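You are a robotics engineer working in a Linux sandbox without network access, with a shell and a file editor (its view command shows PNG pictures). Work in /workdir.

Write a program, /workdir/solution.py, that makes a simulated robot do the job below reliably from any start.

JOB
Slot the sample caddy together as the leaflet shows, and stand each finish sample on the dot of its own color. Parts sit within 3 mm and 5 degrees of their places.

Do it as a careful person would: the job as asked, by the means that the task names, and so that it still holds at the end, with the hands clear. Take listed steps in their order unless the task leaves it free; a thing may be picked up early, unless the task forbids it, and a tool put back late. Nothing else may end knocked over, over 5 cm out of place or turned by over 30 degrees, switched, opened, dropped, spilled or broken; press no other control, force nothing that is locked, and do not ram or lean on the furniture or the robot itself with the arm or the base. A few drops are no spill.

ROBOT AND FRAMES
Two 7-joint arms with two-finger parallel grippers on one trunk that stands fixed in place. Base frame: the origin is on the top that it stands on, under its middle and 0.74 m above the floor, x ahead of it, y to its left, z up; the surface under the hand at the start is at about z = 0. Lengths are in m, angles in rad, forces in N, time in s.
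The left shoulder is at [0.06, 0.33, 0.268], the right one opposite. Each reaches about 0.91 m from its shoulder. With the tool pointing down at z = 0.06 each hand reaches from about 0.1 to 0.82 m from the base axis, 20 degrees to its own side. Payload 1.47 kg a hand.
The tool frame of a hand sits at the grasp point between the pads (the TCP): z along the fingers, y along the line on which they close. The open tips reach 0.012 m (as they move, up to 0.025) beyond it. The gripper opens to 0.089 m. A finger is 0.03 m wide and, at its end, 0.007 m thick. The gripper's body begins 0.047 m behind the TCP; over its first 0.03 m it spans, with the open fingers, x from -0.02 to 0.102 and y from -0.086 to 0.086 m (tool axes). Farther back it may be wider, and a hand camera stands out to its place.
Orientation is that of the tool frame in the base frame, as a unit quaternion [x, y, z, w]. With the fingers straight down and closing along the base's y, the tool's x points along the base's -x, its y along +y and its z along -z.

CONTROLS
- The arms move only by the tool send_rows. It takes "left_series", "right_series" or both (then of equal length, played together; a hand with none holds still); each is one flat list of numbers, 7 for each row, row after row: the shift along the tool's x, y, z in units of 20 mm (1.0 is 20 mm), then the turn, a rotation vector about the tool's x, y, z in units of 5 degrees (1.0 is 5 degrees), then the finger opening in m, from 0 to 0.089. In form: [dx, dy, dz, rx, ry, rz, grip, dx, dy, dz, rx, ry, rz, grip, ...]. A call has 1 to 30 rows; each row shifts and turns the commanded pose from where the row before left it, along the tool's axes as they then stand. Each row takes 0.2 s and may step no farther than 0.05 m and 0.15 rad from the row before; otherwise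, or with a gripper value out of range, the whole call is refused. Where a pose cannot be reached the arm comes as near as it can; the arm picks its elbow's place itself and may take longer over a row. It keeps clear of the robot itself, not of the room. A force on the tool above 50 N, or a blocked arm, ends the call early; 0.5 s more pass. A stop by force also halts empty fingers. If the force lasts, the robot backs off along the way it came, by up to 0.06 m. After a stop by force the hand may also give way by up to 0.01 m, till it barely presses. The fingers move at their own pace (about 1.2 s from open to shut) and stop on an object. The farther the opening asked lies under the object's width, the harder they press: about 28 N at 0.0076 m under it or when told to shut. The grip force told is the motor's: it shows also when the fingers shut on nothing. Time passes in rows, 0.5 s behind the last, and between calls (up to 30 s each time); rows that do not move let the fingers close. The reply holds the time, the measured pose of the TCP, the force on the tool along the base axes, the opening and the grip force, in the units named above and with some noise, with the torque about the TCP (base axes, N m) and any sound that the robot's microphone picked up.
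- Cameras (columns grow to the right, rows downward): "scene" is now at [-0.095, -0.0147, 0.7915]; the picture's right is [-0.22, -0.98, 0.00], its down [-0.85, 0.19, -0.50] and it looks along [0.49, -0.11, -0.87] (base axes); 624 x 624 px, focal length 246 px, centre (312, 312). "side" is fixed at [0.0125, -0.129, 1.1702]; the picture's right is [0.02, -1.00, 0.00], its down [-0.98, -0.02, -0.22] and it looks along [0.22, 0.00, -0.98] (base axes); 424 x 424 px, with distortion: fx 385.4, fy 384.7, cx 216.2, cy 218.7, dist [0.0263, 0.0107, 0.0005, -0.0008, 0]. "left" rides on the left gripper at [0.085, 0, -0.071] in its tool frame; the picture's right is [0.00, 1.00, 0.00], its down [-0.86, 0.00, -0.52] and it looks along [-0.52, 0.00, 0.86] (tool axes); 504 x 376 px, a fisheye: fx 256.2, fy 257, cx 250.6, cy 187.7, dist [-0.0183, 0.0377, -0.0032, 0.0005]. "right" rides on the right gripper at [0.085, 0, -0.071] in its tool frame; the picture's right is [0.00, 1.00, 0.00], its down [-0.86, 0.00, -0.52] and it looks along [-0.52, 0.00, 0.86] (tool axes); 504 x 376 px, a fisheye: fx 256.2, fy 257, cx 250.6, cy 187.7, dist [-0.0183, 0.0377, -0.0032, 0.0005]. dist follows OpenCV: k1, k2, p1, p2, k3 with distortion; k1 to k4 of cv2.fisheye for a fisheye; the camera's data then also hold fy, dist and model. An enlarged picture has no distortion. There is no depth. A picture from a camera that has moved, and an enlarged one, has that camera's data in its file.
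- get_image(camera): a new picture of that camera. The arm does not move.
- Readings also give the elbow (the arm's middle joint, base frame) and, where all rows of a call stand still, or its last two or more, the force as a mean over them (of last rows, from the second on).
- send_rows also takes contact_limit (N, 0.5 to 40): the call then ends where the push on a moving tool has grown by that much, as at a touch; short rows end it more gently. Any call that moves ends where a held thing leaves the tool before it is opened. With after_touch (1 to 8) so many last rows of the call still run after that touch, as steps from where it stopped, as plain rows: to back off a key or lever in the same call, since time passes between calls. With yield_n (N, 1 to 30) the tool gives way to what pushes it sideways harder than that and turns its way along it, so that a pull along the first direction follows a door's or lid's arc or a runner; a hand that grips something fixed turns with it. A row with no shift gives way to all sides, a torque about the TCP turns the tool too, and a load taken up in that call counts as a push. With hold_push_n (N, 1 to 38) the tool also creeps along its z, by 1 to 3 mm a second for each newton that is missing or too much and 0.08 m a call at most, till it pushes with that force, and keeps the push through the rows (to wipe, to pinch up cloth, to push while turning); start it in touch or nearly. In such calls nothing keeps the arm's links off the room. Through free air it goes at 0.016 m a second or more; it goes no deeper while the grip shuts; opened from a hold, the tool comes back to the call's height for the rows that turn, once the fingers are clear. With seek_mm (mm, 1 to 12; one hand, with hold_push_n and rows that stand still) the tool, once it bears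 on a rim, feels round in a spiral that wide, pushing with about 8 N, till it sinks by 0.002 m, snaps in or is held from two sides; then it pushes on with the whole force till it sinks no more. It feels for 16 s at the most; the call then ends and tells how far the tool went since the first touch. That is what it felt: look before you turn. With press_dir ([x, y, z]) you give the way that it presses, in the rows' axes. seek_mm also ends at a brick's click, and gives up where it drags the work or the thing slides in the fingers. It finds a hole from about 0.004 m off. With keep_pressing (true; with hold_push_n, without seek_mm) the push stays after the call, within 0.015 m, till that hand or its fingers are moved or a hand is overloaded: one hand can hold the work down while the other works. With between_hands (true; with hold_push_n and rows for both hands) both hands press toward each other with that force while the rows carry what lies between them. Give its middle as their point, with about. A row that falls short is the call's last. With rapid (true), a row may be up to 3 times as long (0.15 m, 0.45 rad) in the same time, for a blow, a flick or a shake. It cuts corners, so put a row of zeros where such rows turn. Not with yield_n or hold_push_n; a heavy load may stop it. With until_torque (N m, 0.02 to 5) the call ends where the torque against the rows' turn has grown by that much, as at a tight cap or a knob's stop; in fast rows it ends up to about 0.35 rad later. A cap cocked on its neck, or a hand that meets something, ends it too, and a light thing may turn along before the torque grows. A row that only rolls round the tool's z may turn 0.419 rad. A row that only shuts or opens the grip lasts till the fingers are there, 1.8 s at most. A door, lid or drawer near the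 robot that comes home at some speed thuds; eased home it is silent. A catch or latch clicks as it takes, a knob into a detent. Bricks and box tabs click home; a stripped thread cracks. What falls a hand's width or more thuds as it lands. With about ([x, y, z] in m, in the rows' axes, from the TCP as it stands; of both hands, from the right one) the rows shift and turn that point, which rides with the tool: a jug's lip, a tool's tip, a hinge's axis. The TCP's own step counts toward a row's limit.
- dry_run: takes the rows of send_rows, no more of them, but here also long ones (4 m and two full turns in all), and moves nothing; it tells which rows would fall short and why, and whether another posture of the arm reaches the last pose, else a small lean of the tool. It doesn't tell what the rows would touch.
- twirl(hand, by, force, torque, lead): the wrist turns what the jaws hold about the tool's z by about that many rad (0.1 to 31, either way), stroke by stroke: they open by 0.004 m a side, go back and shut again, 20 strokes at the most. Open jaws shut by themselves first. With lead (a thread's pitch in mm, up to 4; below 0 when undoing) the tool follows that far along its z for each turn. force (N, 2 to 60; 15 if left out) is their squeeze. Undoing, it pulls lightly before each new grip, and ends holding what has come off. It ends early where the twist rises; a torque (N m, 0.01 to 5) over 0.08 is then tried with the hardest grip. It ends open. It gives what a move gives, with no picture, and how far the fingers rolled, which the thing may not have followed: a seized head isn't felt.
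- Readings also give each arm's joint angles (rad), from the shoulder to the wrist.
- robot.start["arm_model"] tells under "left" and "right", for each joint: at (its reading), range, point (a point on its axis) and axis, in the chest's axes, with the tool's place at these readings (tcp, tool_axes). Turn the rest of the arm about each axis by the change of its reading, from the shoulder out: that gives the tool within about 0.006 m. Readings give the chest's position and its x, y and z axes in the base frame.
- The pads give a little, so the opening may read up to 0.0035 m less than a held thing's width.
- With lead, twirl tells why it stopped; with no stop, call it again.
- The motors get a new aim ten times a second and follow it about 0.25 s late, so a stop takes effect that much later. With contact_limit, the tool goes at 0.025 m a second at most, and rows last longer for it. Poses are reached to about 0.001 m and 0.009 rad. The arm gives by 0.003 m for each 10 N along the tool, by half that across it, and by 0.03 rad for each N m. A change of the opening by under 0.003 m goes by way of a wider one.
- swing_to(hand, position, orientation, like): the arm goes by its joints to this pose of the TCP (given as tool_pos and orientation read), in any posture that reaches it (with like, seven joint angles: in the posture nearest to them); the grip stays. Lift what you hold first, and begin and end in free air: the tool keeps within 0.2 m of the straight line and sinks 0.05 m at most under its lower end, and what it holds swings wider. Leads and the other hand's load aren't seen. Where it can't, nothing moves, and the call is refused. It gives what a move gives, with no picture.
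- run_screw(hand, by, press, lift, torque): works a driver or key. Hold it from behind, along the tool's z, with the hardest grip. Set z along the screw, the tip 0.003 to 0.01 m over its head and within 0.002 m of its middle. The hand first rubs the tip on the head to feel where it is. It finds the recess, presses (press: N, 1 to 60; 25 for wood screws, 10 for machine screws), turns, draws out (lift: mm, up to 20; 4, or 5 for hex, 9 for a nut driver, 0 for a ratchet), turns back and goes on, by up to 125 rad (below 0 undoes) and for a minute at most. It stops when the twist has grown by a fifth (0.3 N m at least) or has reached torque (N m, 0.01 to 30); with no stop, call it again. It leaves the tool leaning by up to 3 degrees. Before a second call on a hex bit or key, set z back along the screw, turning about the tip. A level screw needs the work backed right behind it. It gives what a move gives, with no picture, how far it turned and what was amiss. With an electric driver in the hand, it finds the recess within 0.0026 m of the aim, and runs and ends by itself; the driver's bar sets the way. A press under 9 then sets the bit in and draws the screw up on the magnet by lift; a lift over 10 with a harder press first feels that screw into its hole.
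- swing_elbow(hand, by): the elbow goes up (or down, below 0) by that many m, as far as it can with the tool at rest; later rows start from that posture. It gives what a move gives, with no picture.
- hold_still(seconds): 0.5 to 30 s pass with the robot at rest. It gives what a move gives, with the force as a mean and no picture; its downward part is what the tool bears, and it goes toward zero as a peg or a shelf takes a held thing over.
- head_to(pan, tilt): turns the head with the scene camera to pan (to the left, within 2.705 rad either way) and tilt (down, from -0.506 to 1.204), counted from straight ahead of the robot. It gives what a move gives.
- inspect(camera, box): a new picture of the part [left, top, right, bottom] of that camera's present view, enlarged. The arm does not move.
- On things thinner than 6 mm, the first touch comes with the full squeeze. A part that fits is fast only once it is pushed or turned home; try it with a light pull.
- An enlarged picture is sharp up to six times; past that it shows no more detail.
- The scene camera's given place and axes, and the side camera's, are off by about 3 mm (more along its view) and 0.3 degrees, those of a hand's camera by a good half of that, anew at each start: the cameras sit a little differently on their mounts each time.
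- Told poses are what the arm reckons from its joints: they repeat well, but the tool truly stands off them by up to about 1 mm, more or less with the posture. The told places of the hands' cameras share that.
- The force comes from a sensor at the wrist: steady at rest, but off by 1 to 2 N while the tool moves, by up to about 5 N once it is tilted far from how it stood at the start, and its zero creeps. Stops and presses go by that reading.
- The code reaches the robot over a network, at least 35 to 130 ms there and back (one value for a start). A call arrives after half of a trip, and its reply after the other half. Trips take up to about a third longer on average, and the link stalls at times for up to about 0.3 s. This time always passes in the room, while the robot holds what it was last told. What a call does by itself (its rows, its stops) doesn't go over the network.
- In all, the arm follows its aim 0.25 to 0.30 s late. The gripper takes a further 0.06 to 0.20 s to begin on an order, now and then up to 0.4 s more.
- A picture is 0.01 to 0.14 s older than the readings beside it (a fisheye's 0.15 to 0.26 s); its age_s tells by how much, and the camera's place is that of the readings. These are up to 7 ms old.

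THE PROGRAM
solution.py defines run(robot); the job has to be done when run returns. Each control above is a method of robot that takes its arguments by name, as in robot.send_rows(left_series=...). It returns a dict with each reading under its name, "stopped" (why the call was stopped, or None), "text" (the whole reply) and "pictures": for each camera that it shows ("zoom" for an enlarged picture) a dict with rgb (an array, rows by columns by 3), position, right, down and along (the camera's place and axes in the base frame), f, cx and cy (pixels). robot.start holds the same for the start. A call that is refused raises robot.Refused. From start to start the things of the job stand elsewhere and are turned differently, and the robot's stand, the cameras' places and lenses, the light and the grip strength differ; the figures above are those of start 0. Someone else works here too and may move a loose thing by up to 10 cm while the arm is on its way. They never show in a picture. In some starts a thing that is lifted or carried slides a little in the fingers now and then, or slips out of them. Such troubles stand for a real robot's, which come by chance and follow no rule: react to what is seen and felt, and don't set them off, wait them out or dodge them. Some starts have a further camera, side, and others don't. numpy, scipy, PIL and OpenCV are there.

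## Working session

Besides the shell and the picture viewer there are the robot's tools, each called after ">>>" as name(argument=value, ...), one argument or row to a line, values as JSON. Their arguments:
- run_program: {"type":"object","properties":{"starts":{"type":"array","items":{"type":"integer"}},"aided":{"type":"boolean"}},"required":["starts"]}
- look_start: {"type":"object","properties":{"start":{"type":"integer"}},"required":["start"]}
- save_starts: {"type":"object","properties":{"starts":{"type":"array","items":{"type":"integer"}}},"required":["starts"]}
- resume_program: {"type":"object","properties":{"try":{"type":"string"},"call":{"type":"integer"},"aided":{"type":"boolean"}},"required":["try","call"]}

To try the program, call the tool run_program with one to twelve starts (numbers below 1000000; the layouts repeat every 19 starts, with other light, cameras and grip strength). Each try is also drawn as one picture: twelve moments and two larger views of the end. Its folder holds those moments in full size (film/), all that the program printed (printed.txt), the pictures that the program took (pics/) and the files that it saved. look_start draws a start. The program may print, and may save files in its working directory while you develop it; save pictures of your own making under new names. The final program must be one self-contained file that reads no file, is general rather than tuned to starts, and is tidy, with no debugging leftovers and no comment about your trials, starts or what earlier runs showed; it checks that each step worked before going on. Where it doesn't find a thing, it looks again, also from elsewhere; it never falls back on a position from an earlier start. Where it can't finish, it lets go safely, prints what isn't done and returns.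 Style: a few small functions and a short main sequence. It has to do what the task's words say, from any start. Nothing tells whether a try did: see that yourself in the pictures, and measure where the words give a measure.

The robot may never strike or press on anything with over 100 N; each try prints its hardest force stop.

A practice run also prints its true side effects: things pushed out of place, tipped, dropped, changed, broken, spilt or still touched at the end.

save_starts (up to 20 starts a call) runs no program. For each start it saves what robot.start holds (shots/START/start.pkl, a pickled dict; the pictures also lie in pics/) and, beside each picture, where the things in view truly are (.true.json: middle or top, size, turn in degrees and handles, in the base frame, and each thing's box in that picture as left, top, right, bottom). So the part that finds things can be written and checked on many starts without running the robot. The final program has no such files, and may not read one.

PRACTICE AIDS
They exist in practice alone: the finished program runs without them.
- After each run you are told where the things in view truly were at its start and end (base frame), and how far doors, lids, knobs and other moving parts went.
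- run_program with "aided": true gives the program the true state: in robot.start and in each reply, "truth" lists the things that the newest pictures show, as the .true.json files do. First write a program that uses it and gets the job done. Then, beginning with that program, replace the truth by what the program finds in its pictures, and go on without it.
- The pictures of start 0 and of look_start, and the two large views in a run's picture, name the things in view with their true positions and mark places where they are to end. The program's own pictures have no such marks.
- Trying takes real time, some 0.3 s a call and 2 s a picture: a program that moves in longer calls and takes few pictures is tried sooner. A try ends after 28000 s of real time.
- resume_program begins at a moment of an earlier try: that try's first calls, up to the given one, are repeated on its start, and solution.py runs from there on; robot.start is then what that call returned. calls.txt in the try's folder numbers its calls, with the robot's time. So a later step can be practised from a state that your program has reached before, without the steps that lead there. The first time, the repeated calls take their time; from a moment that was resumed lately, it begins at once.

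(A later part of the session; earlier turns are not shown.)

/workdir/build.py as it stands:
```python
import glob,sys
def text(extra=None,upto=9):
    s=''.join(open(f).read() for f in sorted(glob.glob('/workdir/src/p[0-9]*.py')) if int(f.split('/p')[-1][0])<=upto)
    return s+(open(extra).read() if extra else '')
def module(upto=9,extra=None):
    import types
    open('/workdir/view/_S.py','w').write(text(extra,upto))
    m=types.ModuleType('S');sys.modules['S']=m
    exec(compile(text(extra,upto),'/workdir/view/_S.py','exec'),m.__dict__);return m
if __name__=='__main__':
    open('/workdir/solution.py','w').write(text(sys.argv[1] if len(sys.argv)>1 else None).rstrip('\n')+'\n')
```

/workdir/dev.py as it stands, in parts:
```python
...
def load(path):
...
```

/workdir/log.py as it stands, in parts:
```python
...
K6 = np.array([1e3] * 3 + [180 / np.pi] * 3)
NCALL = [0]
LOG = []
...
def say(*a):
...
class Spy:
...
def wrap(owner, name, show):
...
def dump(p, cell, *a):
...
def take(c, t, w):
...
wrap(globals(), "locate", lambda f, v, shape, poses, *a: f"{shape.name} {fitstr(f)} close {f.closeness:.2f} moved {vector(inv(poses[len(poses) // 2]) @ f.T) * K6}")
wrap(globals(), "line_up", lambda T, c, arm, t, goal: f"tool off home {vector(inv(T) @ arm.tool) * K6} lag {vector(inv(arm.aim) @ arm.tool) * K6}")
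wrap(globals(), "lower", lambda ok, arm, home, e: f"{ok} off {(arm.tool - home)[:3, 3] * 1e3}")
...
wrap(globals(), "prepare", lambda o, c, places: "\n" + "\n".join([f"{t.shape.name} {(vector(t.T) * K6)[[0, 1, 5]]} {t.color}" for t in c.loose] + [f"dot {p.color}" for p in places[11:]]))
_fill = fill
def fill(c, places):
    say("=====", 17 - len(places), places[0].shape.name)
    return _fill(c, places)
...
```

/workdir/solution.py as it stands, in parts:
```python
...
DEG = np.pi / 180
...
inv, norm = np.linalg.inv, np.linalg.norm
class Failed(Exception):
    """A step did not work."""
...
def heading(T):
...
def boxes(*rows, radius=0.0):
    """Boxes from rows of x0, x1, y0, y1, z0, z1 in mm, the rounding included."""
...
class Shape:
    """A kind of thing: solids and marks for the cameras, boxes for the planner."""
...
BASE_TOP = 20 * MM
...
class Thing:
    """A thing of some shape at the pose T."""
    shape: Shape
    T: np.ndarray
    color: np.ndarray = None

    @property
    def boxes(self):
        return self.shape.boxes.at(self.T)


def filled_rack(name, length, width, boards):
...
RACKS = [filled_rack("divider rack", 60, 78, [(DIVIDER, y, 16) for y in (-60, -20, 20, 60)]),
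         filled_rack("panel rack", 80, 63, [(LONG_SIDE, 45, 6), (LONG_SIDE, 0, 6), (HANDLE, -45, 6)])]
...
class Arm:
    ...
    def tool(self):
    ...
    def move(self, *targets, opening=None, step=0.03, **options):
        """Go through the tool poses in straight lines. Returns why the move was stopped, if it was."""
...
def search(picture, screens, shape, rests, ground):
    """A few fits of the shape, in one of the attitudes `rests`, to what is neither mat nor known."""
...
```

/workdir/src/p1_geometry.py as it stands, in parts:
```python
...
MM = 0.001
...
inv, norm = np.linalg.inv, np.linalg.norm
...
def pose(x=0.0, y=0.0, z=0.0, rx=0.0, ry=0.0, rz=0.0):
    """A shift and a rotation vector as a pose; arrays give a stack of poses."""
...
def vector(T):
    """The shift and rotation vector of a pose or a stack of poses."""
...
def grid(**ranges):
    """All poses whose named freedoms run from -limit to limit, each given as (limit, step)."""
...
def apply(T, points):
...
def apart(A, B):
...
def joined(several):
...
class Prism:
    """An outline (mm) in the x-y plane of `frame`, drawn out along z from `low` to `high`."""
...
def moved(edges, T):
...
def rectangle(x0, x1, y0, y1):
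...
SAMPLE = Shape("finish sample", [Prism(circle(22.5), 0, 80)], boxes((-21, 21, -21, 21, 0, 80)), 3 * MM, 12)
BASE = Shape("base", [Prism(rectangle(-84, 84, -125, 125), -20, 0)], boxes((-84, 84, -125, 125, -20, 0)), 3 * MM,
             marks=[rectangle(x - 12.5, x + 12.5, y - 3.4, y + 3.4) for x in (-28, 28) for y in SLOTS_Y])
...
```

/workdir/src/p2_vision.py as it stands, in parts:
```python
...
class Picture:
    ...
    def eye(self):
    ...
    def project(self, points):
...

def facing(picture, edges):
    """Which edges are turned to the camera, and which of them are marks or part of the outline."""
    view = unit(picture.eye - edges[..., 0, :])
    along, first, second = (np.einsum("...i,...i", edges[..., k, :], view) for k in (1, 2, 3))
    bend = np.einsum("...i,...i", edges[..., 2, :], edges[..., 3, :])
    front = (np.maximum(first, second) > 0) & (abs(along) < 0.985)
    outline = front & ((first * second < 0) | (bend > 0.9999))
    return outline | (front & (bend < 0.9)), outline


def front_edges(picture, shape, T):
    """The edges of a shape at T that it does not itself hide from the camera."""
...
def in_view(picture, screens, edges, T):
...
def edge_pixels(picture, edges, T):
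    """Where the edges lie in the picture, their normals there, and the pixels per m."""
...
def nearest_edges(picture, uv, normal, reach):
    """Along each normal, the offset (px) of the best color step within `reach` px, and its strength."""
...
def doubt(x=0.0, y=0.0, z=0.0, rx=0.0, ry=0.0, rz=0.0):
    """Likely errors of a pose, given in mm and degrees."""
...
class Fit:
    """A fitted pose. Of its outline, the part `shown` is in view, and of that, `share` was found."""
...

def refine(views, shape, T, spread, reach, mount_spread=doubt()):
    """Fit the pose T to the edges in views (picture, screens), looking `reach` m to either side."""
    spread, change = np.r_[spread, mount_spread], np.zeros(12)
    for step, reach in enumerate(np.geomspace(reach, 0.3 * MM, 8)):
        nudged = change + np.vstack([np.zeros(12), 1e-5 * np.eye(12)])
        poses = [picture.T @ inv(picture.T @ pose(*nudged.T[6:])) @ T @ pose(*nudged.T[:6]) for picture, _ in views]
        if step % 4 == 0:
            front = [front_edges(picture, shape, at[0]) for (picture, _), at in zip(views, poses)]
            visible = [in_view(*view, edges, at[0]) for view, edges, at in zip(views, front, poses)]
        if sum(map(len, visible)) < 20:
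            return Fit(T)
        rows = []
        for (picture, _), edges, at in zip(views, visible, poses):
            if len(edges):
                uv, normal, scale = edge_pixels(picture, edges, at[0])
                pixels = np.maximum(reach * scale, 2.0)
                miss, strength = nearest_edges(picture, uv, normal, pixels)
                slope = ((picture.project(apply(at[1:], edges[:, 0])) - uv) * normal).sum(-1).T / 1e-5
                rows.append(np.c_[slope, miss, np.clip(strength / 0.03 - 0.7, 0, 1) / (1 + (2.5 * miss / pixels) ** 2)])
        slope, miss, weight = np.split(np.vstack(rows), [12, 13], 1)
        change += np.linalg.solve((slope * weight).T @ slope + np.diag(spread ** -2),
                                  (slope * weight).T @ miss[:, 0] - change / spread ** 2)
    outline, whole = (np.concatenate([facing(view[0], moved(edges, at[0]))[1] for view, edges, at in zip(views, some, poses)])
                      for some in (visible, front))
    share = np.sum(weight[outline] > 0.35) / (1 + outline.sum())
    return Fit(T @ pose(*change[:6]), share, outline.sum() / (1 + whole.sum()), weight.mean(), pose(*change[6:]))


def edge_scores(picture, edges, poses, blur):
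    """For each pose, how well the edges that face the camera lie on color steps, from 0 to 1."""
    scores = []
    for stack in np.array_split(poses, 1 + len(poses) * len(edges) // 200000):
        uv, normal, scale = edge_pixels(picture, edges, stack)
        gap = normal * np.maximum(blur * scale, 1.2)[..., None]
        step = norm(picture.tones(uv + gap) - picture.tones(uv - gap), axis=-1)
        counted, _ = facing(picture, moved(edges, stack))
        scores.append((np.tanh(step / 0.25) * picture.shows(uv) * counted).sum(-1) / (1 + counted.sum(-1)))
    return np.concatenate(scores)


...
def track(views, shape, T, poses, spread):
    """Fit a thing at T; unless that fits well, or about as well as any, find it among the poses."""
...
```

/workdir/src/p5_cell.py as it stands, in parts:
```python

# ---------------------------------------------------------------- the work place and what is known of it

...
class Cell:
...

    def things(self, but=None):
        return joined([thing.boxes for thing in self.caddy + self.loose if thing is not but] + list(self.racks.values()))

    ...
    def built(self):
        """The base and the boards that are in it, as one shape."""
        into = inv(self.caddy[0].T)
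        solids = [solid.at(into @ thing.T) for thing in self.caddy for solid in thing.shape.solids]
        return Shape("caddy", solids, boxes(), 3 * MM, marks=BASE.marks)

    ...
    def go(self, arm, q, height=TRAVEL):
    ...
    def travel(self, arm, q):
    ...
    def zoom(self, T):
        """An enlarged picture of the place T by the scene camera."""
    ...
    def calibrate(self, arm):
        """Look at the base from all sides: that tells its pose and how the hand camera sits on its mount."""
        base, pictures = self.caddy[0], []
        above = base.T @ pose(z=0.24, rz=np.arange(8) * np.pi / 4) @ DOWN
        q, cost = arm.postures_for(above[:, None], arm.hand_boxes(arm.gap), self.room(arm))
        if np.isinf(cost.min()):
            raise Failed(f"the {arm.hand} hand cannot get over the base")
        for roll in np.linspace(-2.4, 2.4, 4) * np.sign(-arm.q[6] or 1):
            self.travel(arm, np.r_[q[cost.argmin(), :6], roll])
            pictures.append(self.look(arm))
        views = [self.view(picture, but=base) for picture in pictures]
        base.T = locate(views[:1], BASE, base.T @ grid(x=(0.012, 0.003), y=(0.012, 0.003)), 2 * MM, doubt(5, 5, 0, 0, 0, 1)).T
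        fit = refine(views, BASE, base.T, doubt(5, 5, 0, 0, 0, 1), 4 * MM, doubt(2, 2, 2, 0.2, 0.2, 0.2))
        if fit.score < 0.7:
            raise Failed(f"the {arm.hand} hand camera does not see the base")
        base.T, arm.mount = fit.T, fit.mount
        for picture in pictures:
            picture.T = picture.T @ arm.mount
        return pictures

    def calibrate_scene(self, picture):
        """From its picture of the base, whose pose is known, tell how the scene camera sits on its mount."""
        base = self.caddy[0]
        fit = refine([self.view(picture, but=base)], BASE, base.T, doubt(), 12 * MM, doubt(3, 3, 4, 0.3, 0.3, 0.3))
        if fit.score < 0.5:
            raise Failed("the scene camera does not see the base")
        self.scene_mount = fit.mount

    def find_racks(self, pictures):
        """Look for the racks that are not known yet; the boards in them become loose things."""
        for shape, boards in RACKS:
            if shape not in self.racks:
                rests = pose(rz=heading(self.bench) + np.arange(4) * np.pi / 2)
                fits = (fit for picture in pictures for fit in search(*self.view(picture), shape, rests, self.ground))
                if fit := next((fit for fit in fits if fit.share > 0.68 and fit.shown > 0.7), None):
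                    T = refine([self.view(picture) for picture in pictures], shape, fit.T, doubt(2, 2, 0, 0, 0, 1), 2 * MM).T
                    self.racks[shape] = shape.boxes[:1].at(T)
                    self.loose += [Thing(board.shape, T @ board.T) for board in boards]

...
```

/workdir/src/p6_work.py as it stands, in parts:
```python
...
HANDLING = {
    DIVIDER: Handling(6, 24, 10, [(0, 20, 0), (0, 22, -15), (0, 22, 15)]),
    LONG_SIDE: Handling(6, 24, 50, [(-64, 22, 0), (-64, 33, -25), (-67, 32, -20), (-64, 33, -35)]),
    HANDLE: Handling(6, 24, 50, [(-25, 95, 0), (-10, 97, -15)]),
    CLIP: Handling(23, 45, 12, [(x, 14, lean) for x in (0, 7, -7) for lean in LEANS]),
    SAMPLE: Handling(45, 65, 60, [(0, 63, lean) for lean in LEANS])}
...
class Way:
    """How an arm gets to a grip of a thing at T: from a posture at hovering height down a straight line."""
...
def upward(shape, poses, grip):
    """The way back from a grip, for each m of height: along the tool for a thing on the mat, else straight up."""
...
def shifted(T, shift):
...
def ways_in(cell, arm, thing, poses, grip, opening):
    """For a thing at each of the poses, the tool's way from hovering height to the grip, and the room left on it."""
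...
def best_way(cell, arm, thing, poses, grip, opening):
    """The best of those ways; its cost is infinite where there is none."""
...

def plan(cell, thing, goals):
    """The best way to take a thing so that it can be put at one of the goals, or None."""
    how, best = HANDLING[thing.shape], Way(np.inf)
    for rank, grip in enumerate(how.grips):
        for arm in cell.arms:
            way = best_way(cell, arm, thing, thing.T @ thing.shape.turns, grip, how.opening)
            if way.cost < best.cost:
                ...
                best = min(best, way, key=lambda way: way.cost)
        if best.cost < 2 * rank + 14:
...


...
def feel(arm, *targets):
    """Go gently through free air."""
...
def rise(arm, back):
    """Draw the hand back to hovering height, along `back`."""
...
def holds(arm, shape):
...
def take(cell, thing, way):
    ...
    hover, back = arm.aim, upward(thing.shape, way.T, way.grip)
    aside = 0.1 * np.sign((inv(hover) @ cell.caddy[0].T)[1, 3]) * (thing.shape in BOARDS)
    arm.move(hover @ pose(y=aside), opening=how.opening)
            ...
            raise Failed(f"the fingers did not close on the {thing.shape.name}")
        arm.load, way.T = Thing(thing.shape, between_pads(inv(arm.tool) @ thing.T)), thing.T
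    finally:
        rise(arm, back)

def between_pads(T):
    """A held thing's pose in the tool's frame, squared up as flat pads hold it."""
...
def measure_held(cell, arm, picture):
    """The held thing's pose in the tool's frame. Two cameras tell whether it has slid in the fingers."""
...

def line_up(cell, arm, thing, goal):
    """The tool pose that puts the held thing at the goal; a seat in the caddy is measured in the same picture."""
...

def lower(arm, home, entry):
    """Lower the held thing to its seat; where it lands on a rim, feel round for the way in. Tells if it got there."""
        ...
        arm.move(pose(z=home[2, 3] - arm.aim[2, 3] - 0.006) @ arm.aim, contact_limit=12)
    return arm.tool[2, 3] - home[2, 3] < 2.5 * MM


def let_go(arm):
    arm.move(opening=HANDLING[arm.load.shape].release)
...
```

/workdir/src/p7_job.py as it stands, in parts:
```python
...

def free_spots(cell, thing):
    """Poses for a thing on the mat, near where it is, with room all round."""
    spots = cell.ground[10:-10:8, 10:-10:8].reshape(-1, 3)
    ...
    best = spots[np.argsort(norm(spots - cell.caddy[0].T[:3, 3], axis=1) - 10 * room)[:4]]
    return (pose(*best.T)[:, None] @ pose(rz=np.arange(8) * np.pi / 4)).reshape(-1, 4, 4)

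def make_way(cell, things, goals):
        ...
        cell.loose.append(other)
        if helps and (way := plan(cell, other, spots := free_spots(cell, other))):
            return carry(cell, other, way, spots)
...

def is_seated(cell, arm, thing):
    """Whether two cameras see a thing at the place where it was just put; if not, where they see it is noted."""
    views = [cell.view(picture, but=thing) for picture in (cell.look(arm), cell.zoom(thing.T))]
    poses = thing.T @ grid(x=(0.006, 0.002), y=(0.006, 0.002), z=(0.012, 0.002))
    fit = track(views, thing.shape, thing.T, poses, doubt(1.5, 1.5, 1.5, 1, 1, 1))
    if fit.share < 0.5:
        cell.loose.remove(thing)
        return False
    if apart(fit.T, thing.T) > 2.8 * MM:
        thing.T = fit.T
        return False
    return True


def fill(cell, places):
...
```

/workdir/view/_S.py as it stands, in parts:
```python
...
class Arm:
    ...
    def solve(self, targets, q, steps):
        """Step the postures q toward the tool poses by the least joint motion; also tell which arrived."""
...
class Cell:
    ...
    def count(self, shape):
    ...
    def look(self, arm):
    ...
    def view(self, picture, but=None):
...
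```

```bash
cd /workdir && cp -r src view/src_015 && python3 - <<'EOF'
import re
def sub(path, old, new, count=1):
    s=open(path).read()
    assert s.count(old)>=1,(path,old)
    open(path,'w').write(s.replace(old,new,count))
sub('src/p1_geometry.py','[Prism(rectangle(-84, 84, -125, 125), -20, 0)]','[Prism(rectangle(-84, 84, -125, 125), -17, 0)]')
s=open('src/p2_vision.py').read()
a=s.index('def refine(');b=s.index('def edge_scores')
s=s[:a]+'''def misses(picture, edges, poses, reach):
    """How far (px) the picture's edges lie from those at the first pose, the slopes toward the others, and weights."""
    uv, normal, scale = edge_pixels(picture, edges, poses[0])
    pixels = np.maximum(reach * scale, 2.0)
    miss, strength = nearest_edges(picture, uv, normal, pixels)
    slope = ((picture.project(apply(poses[1:], edges[:, 0])) - uv) * normal).sum(-1).T / NUDGE
    return miss, slope, np.clip(strength / 0.03 - 0.7, 0, 1) / (1 + (2.5 * miss / pixels) ** 2)


def refine(views, shape, T, spread, reach, mount_spread=None):
    """Fit the pose T to the edges in views (picture, screens), looking `reach` m to either side.

    The first view counts as it is and the others may be off a little; with `mount_spread`, all are off alike."""
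    shared = mount_spread is not None
    spread = np.r_[spread, mount_spread if shared else doubt(), np.tile(doubt(0.5, 0.5, 0.5), len(views) - 1)]
    columns = [np.r_[:6, np.arange(6, 12) + (0 if shared else 6 * k)] for k in range(len(views))]
    change, nudges = np.zeros(len(spread)), np.vstack([np.zeros(12), NUDGE * np.eye(12)])
    for step, reach in enumerate(np.geomspace(reach, 0.3 * MM, 8)):
        poses = [picture.T @ inv(picture.T @ pose(*(change[own] + nudges).T[6:])) @ T @ pose(*(change[own] + nudges).T[:6])
                 for (picture, _), own in zip(views, columns)]
        if step % 4 == 0:
            front = [front_edges(picture, shape, at[0]) for (picture, _), at in zip(views, poses)]
            visible = [in_view(*view, edges, at[0]) for view, edges, at in zip(views, front, poses)]
        if sum(map(len, visible)) < 20:
            return Fit(T)
        stiffness, pull, weights = np.diag(spread ** -2), -change / spread ** 2, []
        for (picture, _), edges, at, own in zip(views, visible, poses, columns):
            if len(edges):
                miss, slope, weight = misses(picture, edges, at, reach)
                stiffness[np.ix_(own, own)] += slope.T * weight @ slope
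                pull[own] += slope.T * weight @ miss
                weights += list(weight)
        change += np.linalg.solve(stiffness, pull)
    outline, whole = (np.concatenate([facing(view[0], moved(edges, at[0]))[1] for view, edges, at in zip(views, some, poses)])
                      for some in (visible, front))
    share = np.sum(np.array(weights)[outline] > 0.35) / (1 + outline.sum())
    return Fit(T @ pose(*change[:6]), share, outline.sum() / (1 + whole.sum()), np.mean(weights), pose(*change[6:12]))


'''+s[b:]
s=s.replace('''def facing(picture, edges):''','''NUDGE = 1e-5


def facing(picture, edges):''')
open('src/p2_vision.py','w').write(s)
EOF
cat > t4.py <<'EOF'
import build,dev,sys,re,glob,numpy as np
S=build.module();K6=dev.K6
for run in sorted(glob.glob('runs/015_*')):
    L=open(run+'/log.txt').read().split('\n')
    for l in L:
        m=re.match(r'\d+ #(\d+) is_seated',l)
        if not m: continue
        n=int(m.group(1))
        p,c=dev.look(S,f'{run}/look_{n-1:04d}.pkl');z,_=dev.look(S,f'{run}/look_{n:04d}.pkl')
        base=c.caddy[0]
        th=min(c.loose,key=lambda t:S.apart(t.T,base.T))
        seat=S.inv(base.T)@th.T
        scr=p.screens+S.joined(t.boxes for t in c.loose)
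        built=c.built(); built.boxes=S.BASE.boxes
        f=S.track([(p,scr)],built,base.T,base.T@S.grid(x=(0.006,0.002),y=(0.006,0.002),rz=(2*S.DEG,S.DEG)),S.doubt(2,2,0.5,0.2,0.2,1))
        ch=f.T@S.inv(base.T)
        for t in c.caddy+[th]: t.T=ch@t.T
        views=[c.view(q,but=th) for q in (p,z)]
        poses = th.T @ S.grid(x=(0.006, 0.002), y=(0.006, 0.002), z=(0.012, 0.002))
        g=S.track(views,th.shape,th.T,poses,S.doubt(1.5,1.5,1.5,1,1,1))
        print(run[-2:],n,th.shape.name[:6],'caddy %.2f %.2f'%(f.share,f.shown),S.vector(S.inv(S.inv(ch)@base.T)@f.T)*K6,'thing %.2f %.2f'%(g.share,g.shown),S.vector(S.inv(th.T)@g.T)*K6)
EOF
python3 t4.py
```

```text
22 91 short  caddy 1.00 0.92 [-0.38  0.36  0.15 -0.07  0.08  0.04] thing 0.85 0.89 [-0.61 -0.33  0.98 -0.18  0.07  0.06]
22 116 short  caddy 0.99 0.95 [-0.29  0.39 -0.05 -0.04  0.15  0.08] thing 0.96 0.89 [-0.27 -0.11  1.11 -0.02  0.01  0.17]
22 143 short  caddy 0.98 0.96 [-0.34  0.44  0.08 -0.05  0.19  0.18] thing 0.94 0.92 [ 0.58  0.01  1.    0.36  0.04 -0.16]
22 170 short  caddy 0.92 0.95 [-2.54  0.92  0.35 -0.03  0.11 -1.12] thing 0.97 0.92 [ 0.44  0.31  0.77  0.33 -0.04 -0.23]
22 197 long s caddy 0.89 0.78 [-2.36  0.55  0.27 -0.27  0.14 -0.86] thing 0.83 0.74 [ 0.4   0.5   0.1   0.87 -0.22 -0.06]
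22 225 long s caddy 0.87 0.90 [-1.99  0.87  0.42 -0.08  0.08 -1.09] thing 0.83 0.90 [-0.05  0.03  0.39  0.19 -0.05  0.08]
22 250 long s caddy 0.78 0.84 [-1.97  0.28  0.57 -0.13  0.25 -1.13] thing 0.90 0.69 [ 0.31 -0.4  -0.33 -0.3  -0.09  0.08]
22 275 handle caddy 0.86 0.86 [-2.29  0.98  0.17 -0.05  0.29 -1.13] thing 0.81 0.87 [ 0.26  0.81  1.76  0.13 -0.48  0.26]
22 300 handle caddy 0.84 0.84 [-2.17  0.8  -0.03 -0.07  0.27 -1.12] thing 0.83 0.87 [ 0.4   0.62  1.52  0.06 -0.46  0.27]
22 325 handle caddy 0.86 0.84 [-2.07  0.94  0.23 -0.03  0.28 -1.15] thing 0.81 0.87 [ 0.35  0.49  1.4   0.07 -0.35  0.22]
22 350 handle caddy 0.84 0.84 [-2.05  1.09  0.09 -0.04  0.28 -1.15] thing 0.84 0.86 [ 0.36  0.39  1.3   0.07 -0.34  0.21]
22 375 handle caddy 0.84 0.83 [-2.23  0.95  0.05 -0.01  0.26 -1.14] thing 0.79 0.87 [-0.31  0.83  1.51  0.12 -0.38  0.25]
22 400 handle caddy 0.85 0.84 [-2.06  0.84 -0.02  0.06  0.25 -1.16] thing 0.81 0.86 [-0.55  0.51  1.37  0.1  -0.22  0.2 ]
22 425 handle caddy 0.85 0.83 [-2.06  0.67  0.38  0.08  0.27 -1.14] thing 0.80 0.87 [ 0.    0.47  1.25  0.1  -0.32  0.26]
22 450 handle caddy 0.83 0.84 [-1.9   0.74  0.27 -0.03  0.29 -1.13] thing 0.80 0.87 [ 0.08  0.61  1.35  0.09 -0.44  0.27]
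22 475 handle caddy 0.86 0.83 [-1.88  0.9   0.01 -0.01  0.25 -1.13] thing 0.81 0.87 [ 0.07  0.64  1.23  0.15 -0.4   0.26]
22 500 handle caddy 0.84 0.84 [-2.05  0.67 -0.   -0.04  0.22 -1.12] thing 0.82 0.87 [ 0.41  0.66  1.37  0.19 -0.44  0.21]
31 80 short  caddy 1.00 0.90 [-0.28  0.22  0.15 -0.06  0.02  0.03] thing 0.88 0.89 [ 0.28  0.44  0.98 -0.   -0.04 -0.06]
31 105 short  caddy 1.00 0.92 [-0.06 -0.23  0.26  0.12 -0.13 -0.  ] thing 0.90 0.89 [-0.1  -0.56  0.57  0.11 -0.05  0.  ]
31 132 short  caddy 0.97 0.95 [ 0.04 -0.18  0.66 -0.23 -0.1   0.13] thing 0.96 0.87 [ 0.69  0.54  0.46 -0.1  -0.11 -0.13]
31 158 short  caddy 0.96 0.97 [-0.45 -0.99  0.14  0.1  -0.03 -0.11] thing 0.98 0.91 [0.27 0.22 0.44 0.24 0.02 0.27]
31 183 short  caddy 0.96 0.97 [-0.92 -0.99  0.12  0.11 -0.06 -0.03] thing 0.98 0.92 [ 0.44  0.4   0.74  0.27 -0.1   0.22]
31 208 short  caddy 0.96 0.97 [-1.23 -1.18  0.12  0.06 -0.04  0.04] thing 0.98 0.92 [ 0.41  0.26  0.66  0.21 -0.    0.17]
31 233 short  caddy 0.95 0.97 [-1.24 -1.28  0.36  0.07 -0.06  0.17] thing 0.98 0.92 [ 0.4   0.29  0.48  0.2  -0.07  0.06]
31 258 short  caddy 0.95 0.97 [-1.61 -1.4   0.25  0.06 -0.03  0.3 ] thing 0.98 0.92 [ 0.16  0.19  0.69  0.2   0.05 -0.08]
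31 283 short  caddy 0.96 0.97 [-1.89 -1.22  0.24  0.11  0.01  0.35] thing 0.98 0.92 [ 0.58 -0.05  0.53  0.29  0.07 -0.13]
31 317 short  caddy 0.97 0.97 [-2.39  0.4   0.27  0.12 -0.03  0.4 ] thing 0.97 0.92 [-0.8   0.3   0.58  0.28 -0.04 -0.05]
31 344 short  caddy 0.96 0.96 [-2.27  0.09  0.5   0.1  -0.02  0.41] thing 0.97 0.90 [-0.01 -0.09  0.47  0.26 -0.02  0.36]
31 371 short  caddy 0.96 0.96 [-2.51  0.24  0.26  0.11 -0.08  0.52] thing 0.97 0.92 [ 0.5  -0.3   0.63  0.25  0.    0.09]
31 398 short  caddy 0.95 0.96 [-2.8   0.27  0.27  0.13 -0.03  0.64] thing 0.99 0.92 [ 0.53 -0.03  0.5   0.28  0.07  0.25]
```

```bash
cd /workdir && python3 - <<'EOF'
def sub(path, old, new, count=1):
    s=open(path).read()
    assert s.count(old)>=1,(path,old)
    open(path,'w').write(s.replace(old,new,count))
def between(path, a, b, new):
    s=open(path).read()
    i=s.index(a); j=s.index(b,i) if b else len(s)
    open(path,'w').write(s[:i]+new+s[j:])
P5='src/p5_cell.py'
sub(P5,'''    def things(self, but=None):''','''    @property
    def base(self):
        return self.caddy[0]

    def things(self, but=None):''')
sub(P5,'''        into = inv(self.caddy[0].T)
        solids = [solid.at(into @ thing.T) for thing in self.caddy for solid in thing.shape.solids]
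        return Shape("caddy", solids, boxes(), 3 * MM, marks=BASE.marks)''','''        solids = [solid.at(inv(self.base.T) @ thing.T) for thing in self.caddy for solid in thing.shape.solids]
        return Shape("caddy", solids, BASE.boxes, 3 * MM, marks=BASE.marks)''')
sub(P5,'"""The base and the boards that are in it, as one shape."""','"""The base and what is in it, as one shape."""')
sub(P5,'base, pictures = self.caddy[0], []','base, pictures = self.base, []')
sub(P5,'''        base = self.caddy[0]
        fit = refine([self.view(picture, but=base)], BASE, base.T, doubt(), 12 * MM''','''        fit = refine([self.view(picture, but=self.base)], BASE, self.base.T, doubt(), 12 * MM''')
sub(P5,'''    def find_racks(self, pictures):''','''    def follow_caddy(self, picture, screens):
        """Fit the caddy in a picture and note where it has been pushed to. Returns the pose as that picture has it."""
        T, shape = self.base.T, self.built()
        view = picture, picture.screens + screens + joined(thing.boxes for thing in self.loose)
        near = T @ grid(x=(0.008, 0.002), y=(0.008, 0.002), rz=(3 * DEG, DEG))
        fit = track([view], shape, T, near, doubt(2, 2, 0.5, 0.2, 0.2, 1))
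        if fit.share < 0.65:
            rests = pose(z=BASE_TOP, rz=heading(T) + np.arange(-30, 31, 3) * DEG)
            fits = search(*view, shape, rests, self.ground[norm(self.ground - T[:3, 3], axis=-1) < 0.12])
            fit = max([fit] + fits, key=lambda fit: fit.score)
        if fit.score < 0.55:
            raise Failed("the caddy is not seen well")
        for thing in self.caddy:
            thing.T = pose(*fit.T[:2, 3], BASE_TOP, rz=heading(fit.T)) @ inv(T) @ thing.T
        return fit.T

    def find_racks(self, pictures):''')
P6='src/p6_work.py'
between(P6,'def plan(','# ------','''def plan(cell, thing, seats):
    """The best way to take a thing so that it can be put at one of the seats (in the base's frame), or None."""
    how, best = HANDLING[thing.shape], Way(np.inf)
    for rank, grip in enumerate(how.grips):
        for arm in cell.arms:
            way = best_way(cell, arm, thing, thing.T @ thing.shape.turns, grip, how.opening)
            if way.cost < best.cost:
                way.cost += best_way(cell, arm, thing, cell.base.T @ seats, grip, how.release).cost
                way.cost += 2 * rank + (arm not in cell.out)
                best = min(best, way, key=lambda way: way.cost)
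        if best.cost < 2 * rank + 14:
            break
    return best if best.arm else None


''')
sub(P6,'(inv(hover) @ cell.caddy[0].T)','(inv(hover) @ cell.base.T)')
sub(P6,'''        arm.load, way.T = Thing(thing.shape, between_pads(inv(arm.tool) @ thing.T)), thing.T
''','''        arm.load, way.T = Thing(thing.shape, between_pads(inv(arm.tool) @ thing.T)), thing.T
        cell.loose.remove(thing)
''')
between(P6,'def line_up(','def lower(','''def line_up(cell, arm, seat):
    """The tool pose that puts the held thing at the seat; the caddy is measured in the same picture as the thing."""
    picture, before = cell.look(arm), cell.base.T
    held = measure_held(cell, arm, picture)
    goal = (cell.follow_caddy(picture, arm.load.boxes.at(arm.tool)) if norm(seat[:2, 3]) < 0.13 else before) @ seat
    if apart(goal, before @ seat) > 0.015:
        raise Failed("the caddy has been moved")
    if ways_in(cell, arm, arm.load, goal[None], inv(held), HANDLING[arm.load.shape].release)[1] < -2 * MM:
        raise Failed(f"the {arm.load.shape.name} is held too badly to be put in")
    return goal @ inv(held)


''')
sub(P6,'    return arm.tool[2, 3] - home[2, 3] < 2.5 * MM\n','    return arm.tool[2, 3] - home[2, 3] < 3.5 * MM\n')
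between(P6,'def let_go(',None,'''def let_go(cell, arm, thing, T):
    arm.move(opening=HANDLING[thing.shape].release)
    arm.load, thing.T = None, T
    cell.loose.append(thing)


def put(cell, arm, thing, seats):
    """Carry the held thing over one of the seats, line it up, push it home and let go."""
    how = HANDLING[thing.shape]
    way = best_way(cell, arm, thing, cell.base.T @ seats, inv(arm.load.T), how.release)
    if np.isinf(way.cost):
        raise Failed(f"the {thing.shape.name} cannot be brought to its place")
    cell.travel(arm, way.posture)
    seat, back = inv(cell.base.T) @ way.T, upward(thing.shape, way.T, way.grip)
    try:
        feel(arm, shifted(line_up(cell, arm, seat), (how.entry + 0.006) * back))
        for _ in range(3):
            home = line_up(cell, arm, seat)
            if lower(arm, home, how.entry) and holds(arm, thing.shape):
                return let_go(cell, arm, thing, cell.base.T @ seat)
            arm.move(pose(z=home[2, 3] + how.entry + 0.006 - arm.aim[2, 3]) @ arm.aim)
        raise Failed(f"the {thing.shape.name} does not go in")
    finally:
        rise(arm, back)


def put_back(cell, thing, way):
    """Set the held thing down where it was taken from."""
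    arm, back = way.arm, upward(thing.shape, way.T, way.grip)
    cell.travel(arm, way.posture)
    arm.move(shifted(way.T @ way.grip, 0.08 * back), way.T @ way.grip, pose(z=-0.004) @ way.T @ way.grip, contact_limit=6)
    let_go(cell, arm, thing, way.T)
    rise(arm, back)


def carry(cell, thing, way, seats):
    """Take a thing and put it at one of the seats. If that fails it is put back, unless it is lost."""
    arm = way.arm
    take(cell, thing, way)
    for _ in range(3):
        try:
            if holds(arm, thing.shape):
                return put(cell, arm, thing, seats)
        except Failed as failure:
            trouble = failure
    if not holds(arm, thing.shape):
        arm.load = None
        raise Failed(f"the {thing.shape.name} has left the fingers")
    put_back(cell, thing, way)
    raise trouble
''')
P7='src/p7_job.py'
s=open(P7).read().replace('cell.caddy[0]','cell.base').replace('goals','seats');open(P7,'w').write(s)
sub(P7,'''    """Poses for a thing on the mat, near where it is, with room all round."""''','''    """Seats on the mat near the caddy, with room all round."""''')
sub(P7,'def free_spots(cell, thing)','def free_spots(cell)')
sub(P7,'free_spots(cell, other)','free_spots(cell)')
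sub(P7,'    return (pose(*best.T)[:, None]','    return inv(cell.base.T) @ (pose(*best.T)[:, None]')
between(P7,'def is_seated(','def fill(','''def is_seated(cell, arm, thing):
    """Whether two cameras see a thing at the seat where it was just put; if not, where they see it is noted."""
    pictures, seat = [cell.look(arm), cell.zoom(thing.T)], inv(cell.base.T) @ thing.T
    T = cell.follow_caddy(pictures[0], boxes()) @ seat
    poses = T @ grid(x=(0.006, 0.002), y=(0.006, 0.002), z=(0.012, 0.002))
    fit = track([cell.view(picture, but=thing) for picture in pictures], thing.shape, T, poses, doubt(1.5, 1.5, 1.5, 1, 1, 1))
    seated = apart(fit.T, T) < 2.8 * MM
    thing.T = cell.base.T @ seat if seated else fit.T
    if fit.share < 0.5:
        cell.loose.remove(thing)
    return seated and fit.share >= 0.5


''')
sub(P7,'seats, trouble = cell.base.T @ place.T @ place.shape.turns,','seats, trouble = place.T @ place.shape.turns,')
sub('log.py','wrap(globals(), "line_up", lambda T, c, arm, t, goal:','wrap(globals(), "line_up", lambda T, c, arm, goal:')
between('log.py','_fill = fill',None,'''NAMED = {k: v for k, v in list(globals().items()) if isinstance(v, Shape) or isinstance(v, type) and v.__module__ == Shape.__module__}
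NAMED.update({f"rack{i}": r[0] for i, r in enumerate(RACKS)})
class Packer(pickle.Pickler):
    def persistent_id(s, o):
        if isinstance(o, Spy): return "robot"
        if isinstance(o, (Shape, type)): return next((k for k, v in NAMED.items() if v is o), None)
class Unpacker(pickle.Unpickler):
    def persistent_load(s, k): return NAMED[k]
_fill = fill
def fill(c, places):
    say("=====", 17 - len(places), places[0].shape.name)
    Packer(open(f"state_{17 - len(places):02d}_{NCALL[0]}.pkl", "wb")).dump((c, places))
    return _fill(c, places)
RESUME = None
_run = run
def run(robot):
    if RESUME:
        global Cell, leaflet_places, prepare
        NAMED["robot"] = Spy(robot)
        cell, places = Unpacker(open(RESUME, "rb")).load()
        NCALL[0] = int(RESUME[:-4].split("_")[-1])
        Cell, leaflet_places, prepare = (lambda r: cell), (lambda: places), (lambda *a: None)
    _run(Spy(robot))
    print("calls", NCALL, "cpu", round(time.process_time()), *sorted({l for l in LOG if "FAILED" in l}, key=lambda l: int(l.split()[1][1:]))[:12], sep="\\n")
''')
EOF
cat t_plan.py fake.py; python3 build.py log.py && python3 -c "import solution"; python3 -m pyflakes solution.py 2>&1 | head
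```

```text
import build,time,fake,sys
from dev import *
S=build.module();MM=S.MM
for i in map(int,sys.argv[1:]):
    c=fake.cell_for(S,i);t0=time.time();line=f'{i}: '
    w=c.walls;c.walls=c.start_walls
    try:
        for a in c.arms: c.park(a,height=min(0.24,a.tool[2,3]-0.04))
    except S.Failed as e: line+=f'PARK {e} '
    c.walls=w
    order=['grey','brown','black','white','yellow','red']
    def carry(c,t,way,goals):
        global line
        how=S.HANDLING[t.shape];arm=way.arm;g=[n for n,x in enumerate(how.grips) if np.allclose(x,way.grip)][0]
        c.travel(arm,way.posture);arm.load=S.Thing(t.shape,S.inv(way.grip))
        w2=S.best_way(c,arm,t,goals,way.grip,how.release);c.travel(arm,w2.posture);arm.load=None;t.T=w2.T
        line+=f' {t.shape.name.split()[-1][0]}{arm.hand[0].upper()}{g}({way.cost:.0f})'
    S.carry=carry
    for k,p in enumerate(S.leaflet_places()):
        shape=p.shape;goals=c.caddy[0].T@p.T@shape.turns
        ts=[t for t in c.loose if t.shape is shape and (shape is not S.SAMPLE or t.color==order[k-11])]
        if ts:
            try:
                for _ in range(3):
                    t,way=next(((t,w) for t in ts if (w:=S.plan(c,t,goals))),(ts[0],None))
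                    if way: carry(c,t,way,goals);break
                    line+=' RELAY';S.make_way(c,ts,goals)
            except S.Failed as e: line+=f' [{shape.name} {t.T[:2,3]} {e}]';c.arms[0].load=c.arms[1].load=None
            c.loose.remove(t)
        c.caddy.append(S.Thing(shape,goals[0]))
    print(line,f'{time.time()-t0:.0f}s swings',sum(getattr(a,'swings',0) for a in c.arms),flush=True)
"""A cell built from a saved start and its true places, with a robot that only keeps its joint angles."""
import pickle,numpy as np
from truth import truth
def cell_for(S,i):
    class R:
        Refused=ValueError
    r=R();r.start=pickle.load(open(f'/workdir/shots/{i}/start.pkl','rb'))
    c=S.Cell(r);p=c.picture(r.start['pictures']['scene'])
    c.bench,c.ground,c.walls=S.find_bench(p,p.screens)
    T=truth(i);yaw=-0.1047
    TR=[S.pose(*np.mean([t['centre'][:2] for t in T if t['name'] in n],0),rz=yaw) for n in (['short divider'],['long side','handle panel'])]
    base=TR[0]@S.pose(0,-0.2455,0.02)
    c.caddy=[S.Thing(S.BASE,base)]
    c.start_walls=c.walls
    c.walls=c.walls[:3]+S.boxes((-8,300,-217,217,-50,315)).at(base@S.pose(0.219,0,-0.02,ry=S.LEAFLET_LEAN))
    for (shape,boards),t in zip(S.RACKS,TR):
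        c.racks[shape]=shape.boxes[:1].at(t);c.loose+=[S.Thing(b.shape,t@b.T) for b in boards]
    for t in T:
        sh=S.CLIP if 'clip' in t['name'] else S.SAMPLE if 'sample' in t['name'] else None
        if sh: c.loose.append(S.Thing(sh,S.pose(*t['centre'][:2],rz=np.radians(t['yaw'])),t['name'].split()[0]))
    for a in c.arms:
        a.reading=dict(a.reading)
        def swing(q,a=a): a.reading[f'{a.hand}_joint angles']=list(q);a.aim=a.tool_at(np.array(q));a.swings=getattr(a,'swings',0)+1
        a.swing=swing
    return c
def places(S):
    MM=S.MM
    return ([(S.DIVIDER,S.pose(0,y*MM)) for y in S.SLOTS_Y]+[(S.LONG_SIDE,S.pose(x*MM,rz=np.pi/2)) for x in S.SIDES_X]+[(S.HANDLE,S.pose(rz=np.pi/2))]
      +[(S.CLIP,S.pose(x*MM,y*MM,38*MM)) for x in S.SIDES_X for y in (96,-96)]+[(S.SAMPLE,S.pose(x*MM,y*MM)) for x,y in S.DOTS])
python3.13: No module named pyflakes
```

>>> run_program(
  starts=[41],
)

```text
start 41: the program ran to its end; ended at 1119 s after 640 calls; force stops 0; side effects: none; picture: runs/016_start41/film.png
truly, at the start (base frame, m): short divider middle [0.372, 0.298, 0.036], turned -6.0 degrees; short divider middle [0.376, 0.337, 0.036], turned -6.0 degrees; short divider middle [0.38, 0.377, 0.036], turned -6.0 degrees; short divider middle [0.384, 0.417, 0.036], turned -6.0 degrees; long side middle [0.333, -0.075, 0.031], turned -6.0 degrees; long side middle [0.328, -0.12, 0.031], turned -6.0 degrees; handle panel middle [0.323, -0.165, 0.069], turned -6.0 degrees; corner clip middle [0.195, 0.058, 0.011], turned 117.0 degrees; corner clip middle [0.16, -0.042, 0.011], turned -54.0 degrees; corner clip middle [0.132, -0.145, 0.011], turned -25.0 degrees; corner clip middle [0.13, -0.232, 0.011], turned 122.0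 degrees; white finish sample middle [0.272, -0.272, 0.04], turned -57.0 degrees; yellow finish sample middle [0.339, 0.508, 0.04], turned 89.0 degrees; red finish sample middle [0.511, -0.199, 0.04], turned 30.0 degrees; grey finish sample middle [0.21, 0.13, 0.04], turned 101.0 degrees; brown finish sample middle [0.5, 0.131, 0.04], turned 95.0 degrees
truly, at the end (base frame, m): short divider middle [0.354, 0.214, 0.04], turned -6.0 degrees; short divider middle [0.348, 0.151, 0.04], turned -6.0 degrees; short divider middle [0.341, 0.087, 0.04], turned -6.0 degrees; short divider middle [0.335, 0.023, 0.04], turned 174.0 degrees; long side middle [0.399, 0.113, 0.045], turned 84.0 degrees; long side middle [0.29, 0.124, 0.045], turned -96.0 degrees; handle panel middle [0.344, 0.119, 0.083], turned 84.0 degrees; corner clip middle [0.39, 0.018, 0.069], turned 174.0 degrees; corner clip middle [0.409, 0.209, 0.069], turned -6.0 degrees; corner clip middle [0.299, 0.22, 0.069], turned 84.0 degrees; corner clip middle [0.281, 0.028, 0.069], turned 84.0 degrees; white finish sample middle [0.272, -0.272, 0.04], turned -57.0 degrees; yellow finish sample middle [0.339, 0.508, 0.04], turned 89.0 degrees; red finish sample middle [0.511, -0.199, 0.04], turned 30.0 degrees; grey finish sample middle [0.376, 0.179, 0.06], turned -61.0 degrees; brown finish sample middle [0.178, 0.187, 0.04], turned -38.0 degrees
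Stopped: the finish sample is not where it was. Not placed: finish sample, finish sample, finish sample, finish sample, finish sample.
calls
[640]
cpu
140
106 #502 take FAILED the finish sample is not where it was
106 #502 make_way FAILED the finish sample is not where it was
```

```bash
cd /workdir && grep -E "=====|is_seated|lower|FAILED|plan |dot |^finish|^corner" runs/016_*/log.txt | cut -c1-210
```

```text
finish sample [209.02 130.48  -0.09] [ 0.18  0.01 -0.14]
corner clip [159.49 -41.99  34.54] [ 0.06 -0.23 -0.46]
corner clip [194.03  57.89  22.67] [ 0.1  -0.15 -0.37]
finish sample [ 510.28 -197.2     0.06] [ 0.08 -0.54 -0.71]
finish sample [499.07 131.63   0.17] [-0.42 -0.75 -0.98]
corner clip [ 132.08 -144.8    63.54] [-0.02 -0.3  -0.47]
finish sample [338.36 507.01  -0.05] [ 0.43  0.04 -0.66]
finish sample [171.95 515.44   0.05] [-0.57 -0.72 -0.82]
corner clip [ 129.63 -232.83   36.41] [-0.13 -0.42 -0.63]
finish sample [ 271.99 -270.62    0.19] [0.56 0.37 0.2 ]
dot [ 0.2   0.04 -0.12]
dot [-0.04 -0.44 -0.76]
dot [-0.41 -0.58 -0.72]
dot [0.67 0.49 0.32]
dot [ 0.62  0.28 -0.43]
dot [ 0.38 -0.34 -0.58]
39 #83 ===== 0 short divider
39 #83 plan short divider at [383.91 417.16  16.   174.03] arm left grip [-0.  0. 45.  0.  0.  0.] q [-0.33 -0.46  0.06  2.48  0.03  1.11 -0.39] cost 7 None
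41 #104 lower True off [0.52 0.03 0.62]
41 #109 is_seated True
41 #109 ===== 1 short divider
41 #109 plan short divider at [379.75 377.37  16.   174.03] arm left grip [-0.  0. 45.  0.  0.  0.] q [-0.05 -0.5  -0.09  2.52 -0.05  1.12 -0.21] cost 6 None
43 #131 lower True off [-0.43 -0.07  0.1 ]
43 #136 is_seated True
43 #136 ===== 2 short divider
44 #136 plan short divider at [375.59 337.59  16.   174.03] arm left grip [-0.  0. 45.  0.  0.  0.] q [ 0.12 -0.53 -0.13  2.54 -0.07  1.13 -0.06] cost 6 None
45 #158 lower True off [-5.37  2.78 -1.32]
45 #163 is_seated True
45 #163 ===== 3 short divider
45 #163 plan short divider at [371.42 297.81  16.   174.03] arm left grip [-0.  0. 45.  0.  0.  0.] q [ 0.04 -0.54  0.05  2.55  0.03  1.14 -0.03] cost 6 None
47 #185 lower True off [-1.17  0.07 -0.77]
47 #190 is_seated True
47 #190 ===== 4 long side
47 #190 plan long side at [332.36 -75.46   6.    -5.99] arm left grip [-64.   0.  47.   0.   0.   0.] q [ 0.66  0.22  0.25  1.81 -0.06  1.12  0.82] cost 7 None
49 #210 lower True off [ 0.38 -0.12 -0.56]
50 #215 is_seated True
50 #215 ===== 5 long side
50 #215 plan long side at [ 327.66 -120.21    6.     -5.99] arm left grip [-74.57   0.    55.66   0.   -25.     0.  ] q [0.7  0.68 0.18 1.09 0.18 1.7  0.75] cost 11 None
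52 #236 lower True off [ 0.28 -0.24 -0.54]
52 #241 is_seated True
52 #241 ===== 6 handle panel
53 #241 plan handle panel at [ 322.96 -164.97    6.     -5.99] arm left grip [-25.   0. 120.   0.   0.   0.] q [ 1.05  0.34 -0.    1.42  0.    1.38  0.94] cost 5 None
55 #261 lower True off [ 0.79 -0.52 -0.35]
56 #266 is_seated True
56 #266 ===== 7 corner clip
56 #266 plan corner clip at [159.49 -41.99  -0.    34.54] arm left grip [-0.  0. 39.  0.  0.  0.] q [ 1.44 -0.26 -0.13  2.37 -0.04  1.03  1.94] cost 9 [ 0.06 -0.23 -0.46]
61 #285 lower True off [ 0.9  -0.52 -0.7 ]
62 #290 is_seated True
62 #290 ===== 8 corner clip
62 #290 plan corner clip at [194.03  57.89  -0.    22.67] arm left grip [-0.  0. 39.  0.  0.  0.] q [ 1.08 -0.56  0.03  2.61  0.02  1.1  -0.08] cost 10 [ 0.1  -0.15 -0.37]
67 #309 lower True off [-0.09 -0.26 -0.34]
67 #314 is_seated True
67 #314 ===== 9 corner clip
67 #314 plan corner clip at [ 132.08 -144.8    -0.     63.54] arm left grip [-0.  0. 39.  0.  0.  0.] q [ 1.33  0.05  0.09  2.03 -0.01  1.05  0.96] cost 9 [-0.02 -0.3  -0.47]
71 #335 lower False off [-0.94 -2.88  6.66]
72 #342 lower False off [0.1  0.82 4.76]
73 #349 lower True off [-2.63  1.24  2.36]
73 #354 is_seated True
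73 #354 ===== 10 corner clip
73 #354 plan corner clip at [ 129.63 -232.83   -0.     36.41] arm left grip [ -6.47   0.    38.15   0.   -15.     0.  ] q [1.15 0.2  0.14 1.89 0.27 0.98 1.78] cost 16 [-0.13 -0.42 -0.63]
78 #373 lower True off [-0.47 -0.   -0.75]
78 #378 is_seated True
78 #378 ===== 11 finish sample
79 #378 plan finish sample at [209.02 130.48  -0.    -0.09] arm left grip [-0.  0. 87.  0.  0.  0.] q [ 2.05 -1.2  -0.7   2.56 -0.65  1.66 -1.46] cost 7 [ 0.18  0.01 -0.14]
82 #398 lower True off [-0.08  0.6  -0.75]
83 #403 is_seated False
83 #403 plan finish sample at [ 379.46  180.93   17.95 -155.49] arm left grip [-0.  0. 87.  0.  0.  0.] q [ 0.41 -0.43  0.04  2.37  0.    1.19  0.87] cost 7 [ 0.18  0.01 -0.14]
86 #422 lower True off [-0.74  0.12 -2.33]
87 #427 is_seated True
87 #427 ===== 12 finish sample
89 #427 plan finish sample at [499.07 131.63  -0.     0.17] arm left grip [-0.  0. 87.  0.  0.  0.] q [ 0.44  0.02 -0.01  1.93  0.    1.19  0.95] cost 6 [-0.42 -0.75 -0.98]
91 #447 lower True off [-0.67  0.86 -0.19]
93 #449 plan finish sample at [139.71 127.6    0.    90.  ] arm left grip [-0.  0. 87.  0.  0.  0.] q [ 2.39 -1.38 -0.65  2.61 -0.66  1.8   0.5 ] cost 6 [-0.42 -0.75 -0.98]
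96 #469 lower True off [ 1.15 -0.65 -0.49]
99 #471 plan finish sample at [ 144.19 -130.35    0.    135.  ] arm left grip [-0.  0. 87.  0.  0.  0.] q [ 1.48 -0.02 -0.09  1.98 -0.    1.18  0.61] cost 6 [-0.42 -0.75 -0.98]
101 #491 lower True off [-0.8  -0.14 -0.3 ]
104 #493 plan finish sample at [139.71 127.6    0.    90.  ] arm left grip [-0.  0. 87.  0.  0.  0.] q [ 2.4  -1.38 -0.66  2.61 -0.66  1.81  0.5 ] cost 6 [-0.42 -0.75 -0.98]
106 #502 take FAILED the finish sample is not where it was
106 #502 make_way FAILED the finish sample is not where it was
109 #502 plan finish sample at [103.96 184.3   -0.    -0.12] arm right grip [ 6.21  0.   86.18  0.   15.    0.  ] q [ 1.56 -0.18  0.02  2.22 -0.17  0.88  0.63] cost 8 [-0.04 -0.43 -0.71]
111 #524 lower True off [ 0.69  0.44 -0.13]
114 #526 plan finish sample at [ 164.69   60.55    0.   -135.  ] arm left grip [-0.  0. 87.  0.  0.  0.] q [ 1.25 -0.66 -0.04  2.53 -0.03  1.27  2.01] cost 8 [-0.04 -0.43 -0.71]
117 #548 lower True off [ 0.81  0.23 -0.58]
119 #550 plan finish sample at [ 178.36  187.82    0.   -135.  ] arm left grip [-0.  0. 87.  0.  0.  0.] q [ 2.03 -1.46 -0.57  2.67 -0.59  1.86  2.03] cost 7 [-0.04 -0.43 -0.71]
122 #571 lower True off [ 0.23  0.49 -0.41]
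125 #573 plan finish sample at [ 164.69   60.55    0.   -135.  ] arm left grip [-0.  0. 87.  0.  0.  0.] q [ 1.25 -0.66 -0.04  2.53 -0.03  1.27  2.01] cost 7 [-0.04 -0.43 -0.71]
128 #593 lower True off [ 0.78  0.14 -0.55]
131 #595 plan finish sample at [ 178.36  187.82    0.   -135.  ] arm left grip [-0.  0. 87.  0.  0.  0.] q [ 2.1  -1.5  -0.58  2.66 -0.62  1.9   2.61] cost 7 [-0.04 -0.43 -0.71]
134 #615 lower True off [ 0.39  0.11 -0.28]
136 #617 plan finish sample at [ 164.69   60.55    0.   -135.  ] arm left grip [-0.  0. 87.  0.  0.  0.] q [ 1.25 -0.66 -0.04  2.53 -0.03  1.27  2.01] cost 7 [-0.04 -0.43 -0.71]
140 #637 lower True off [-0.05 -0.63 -0.61]
```

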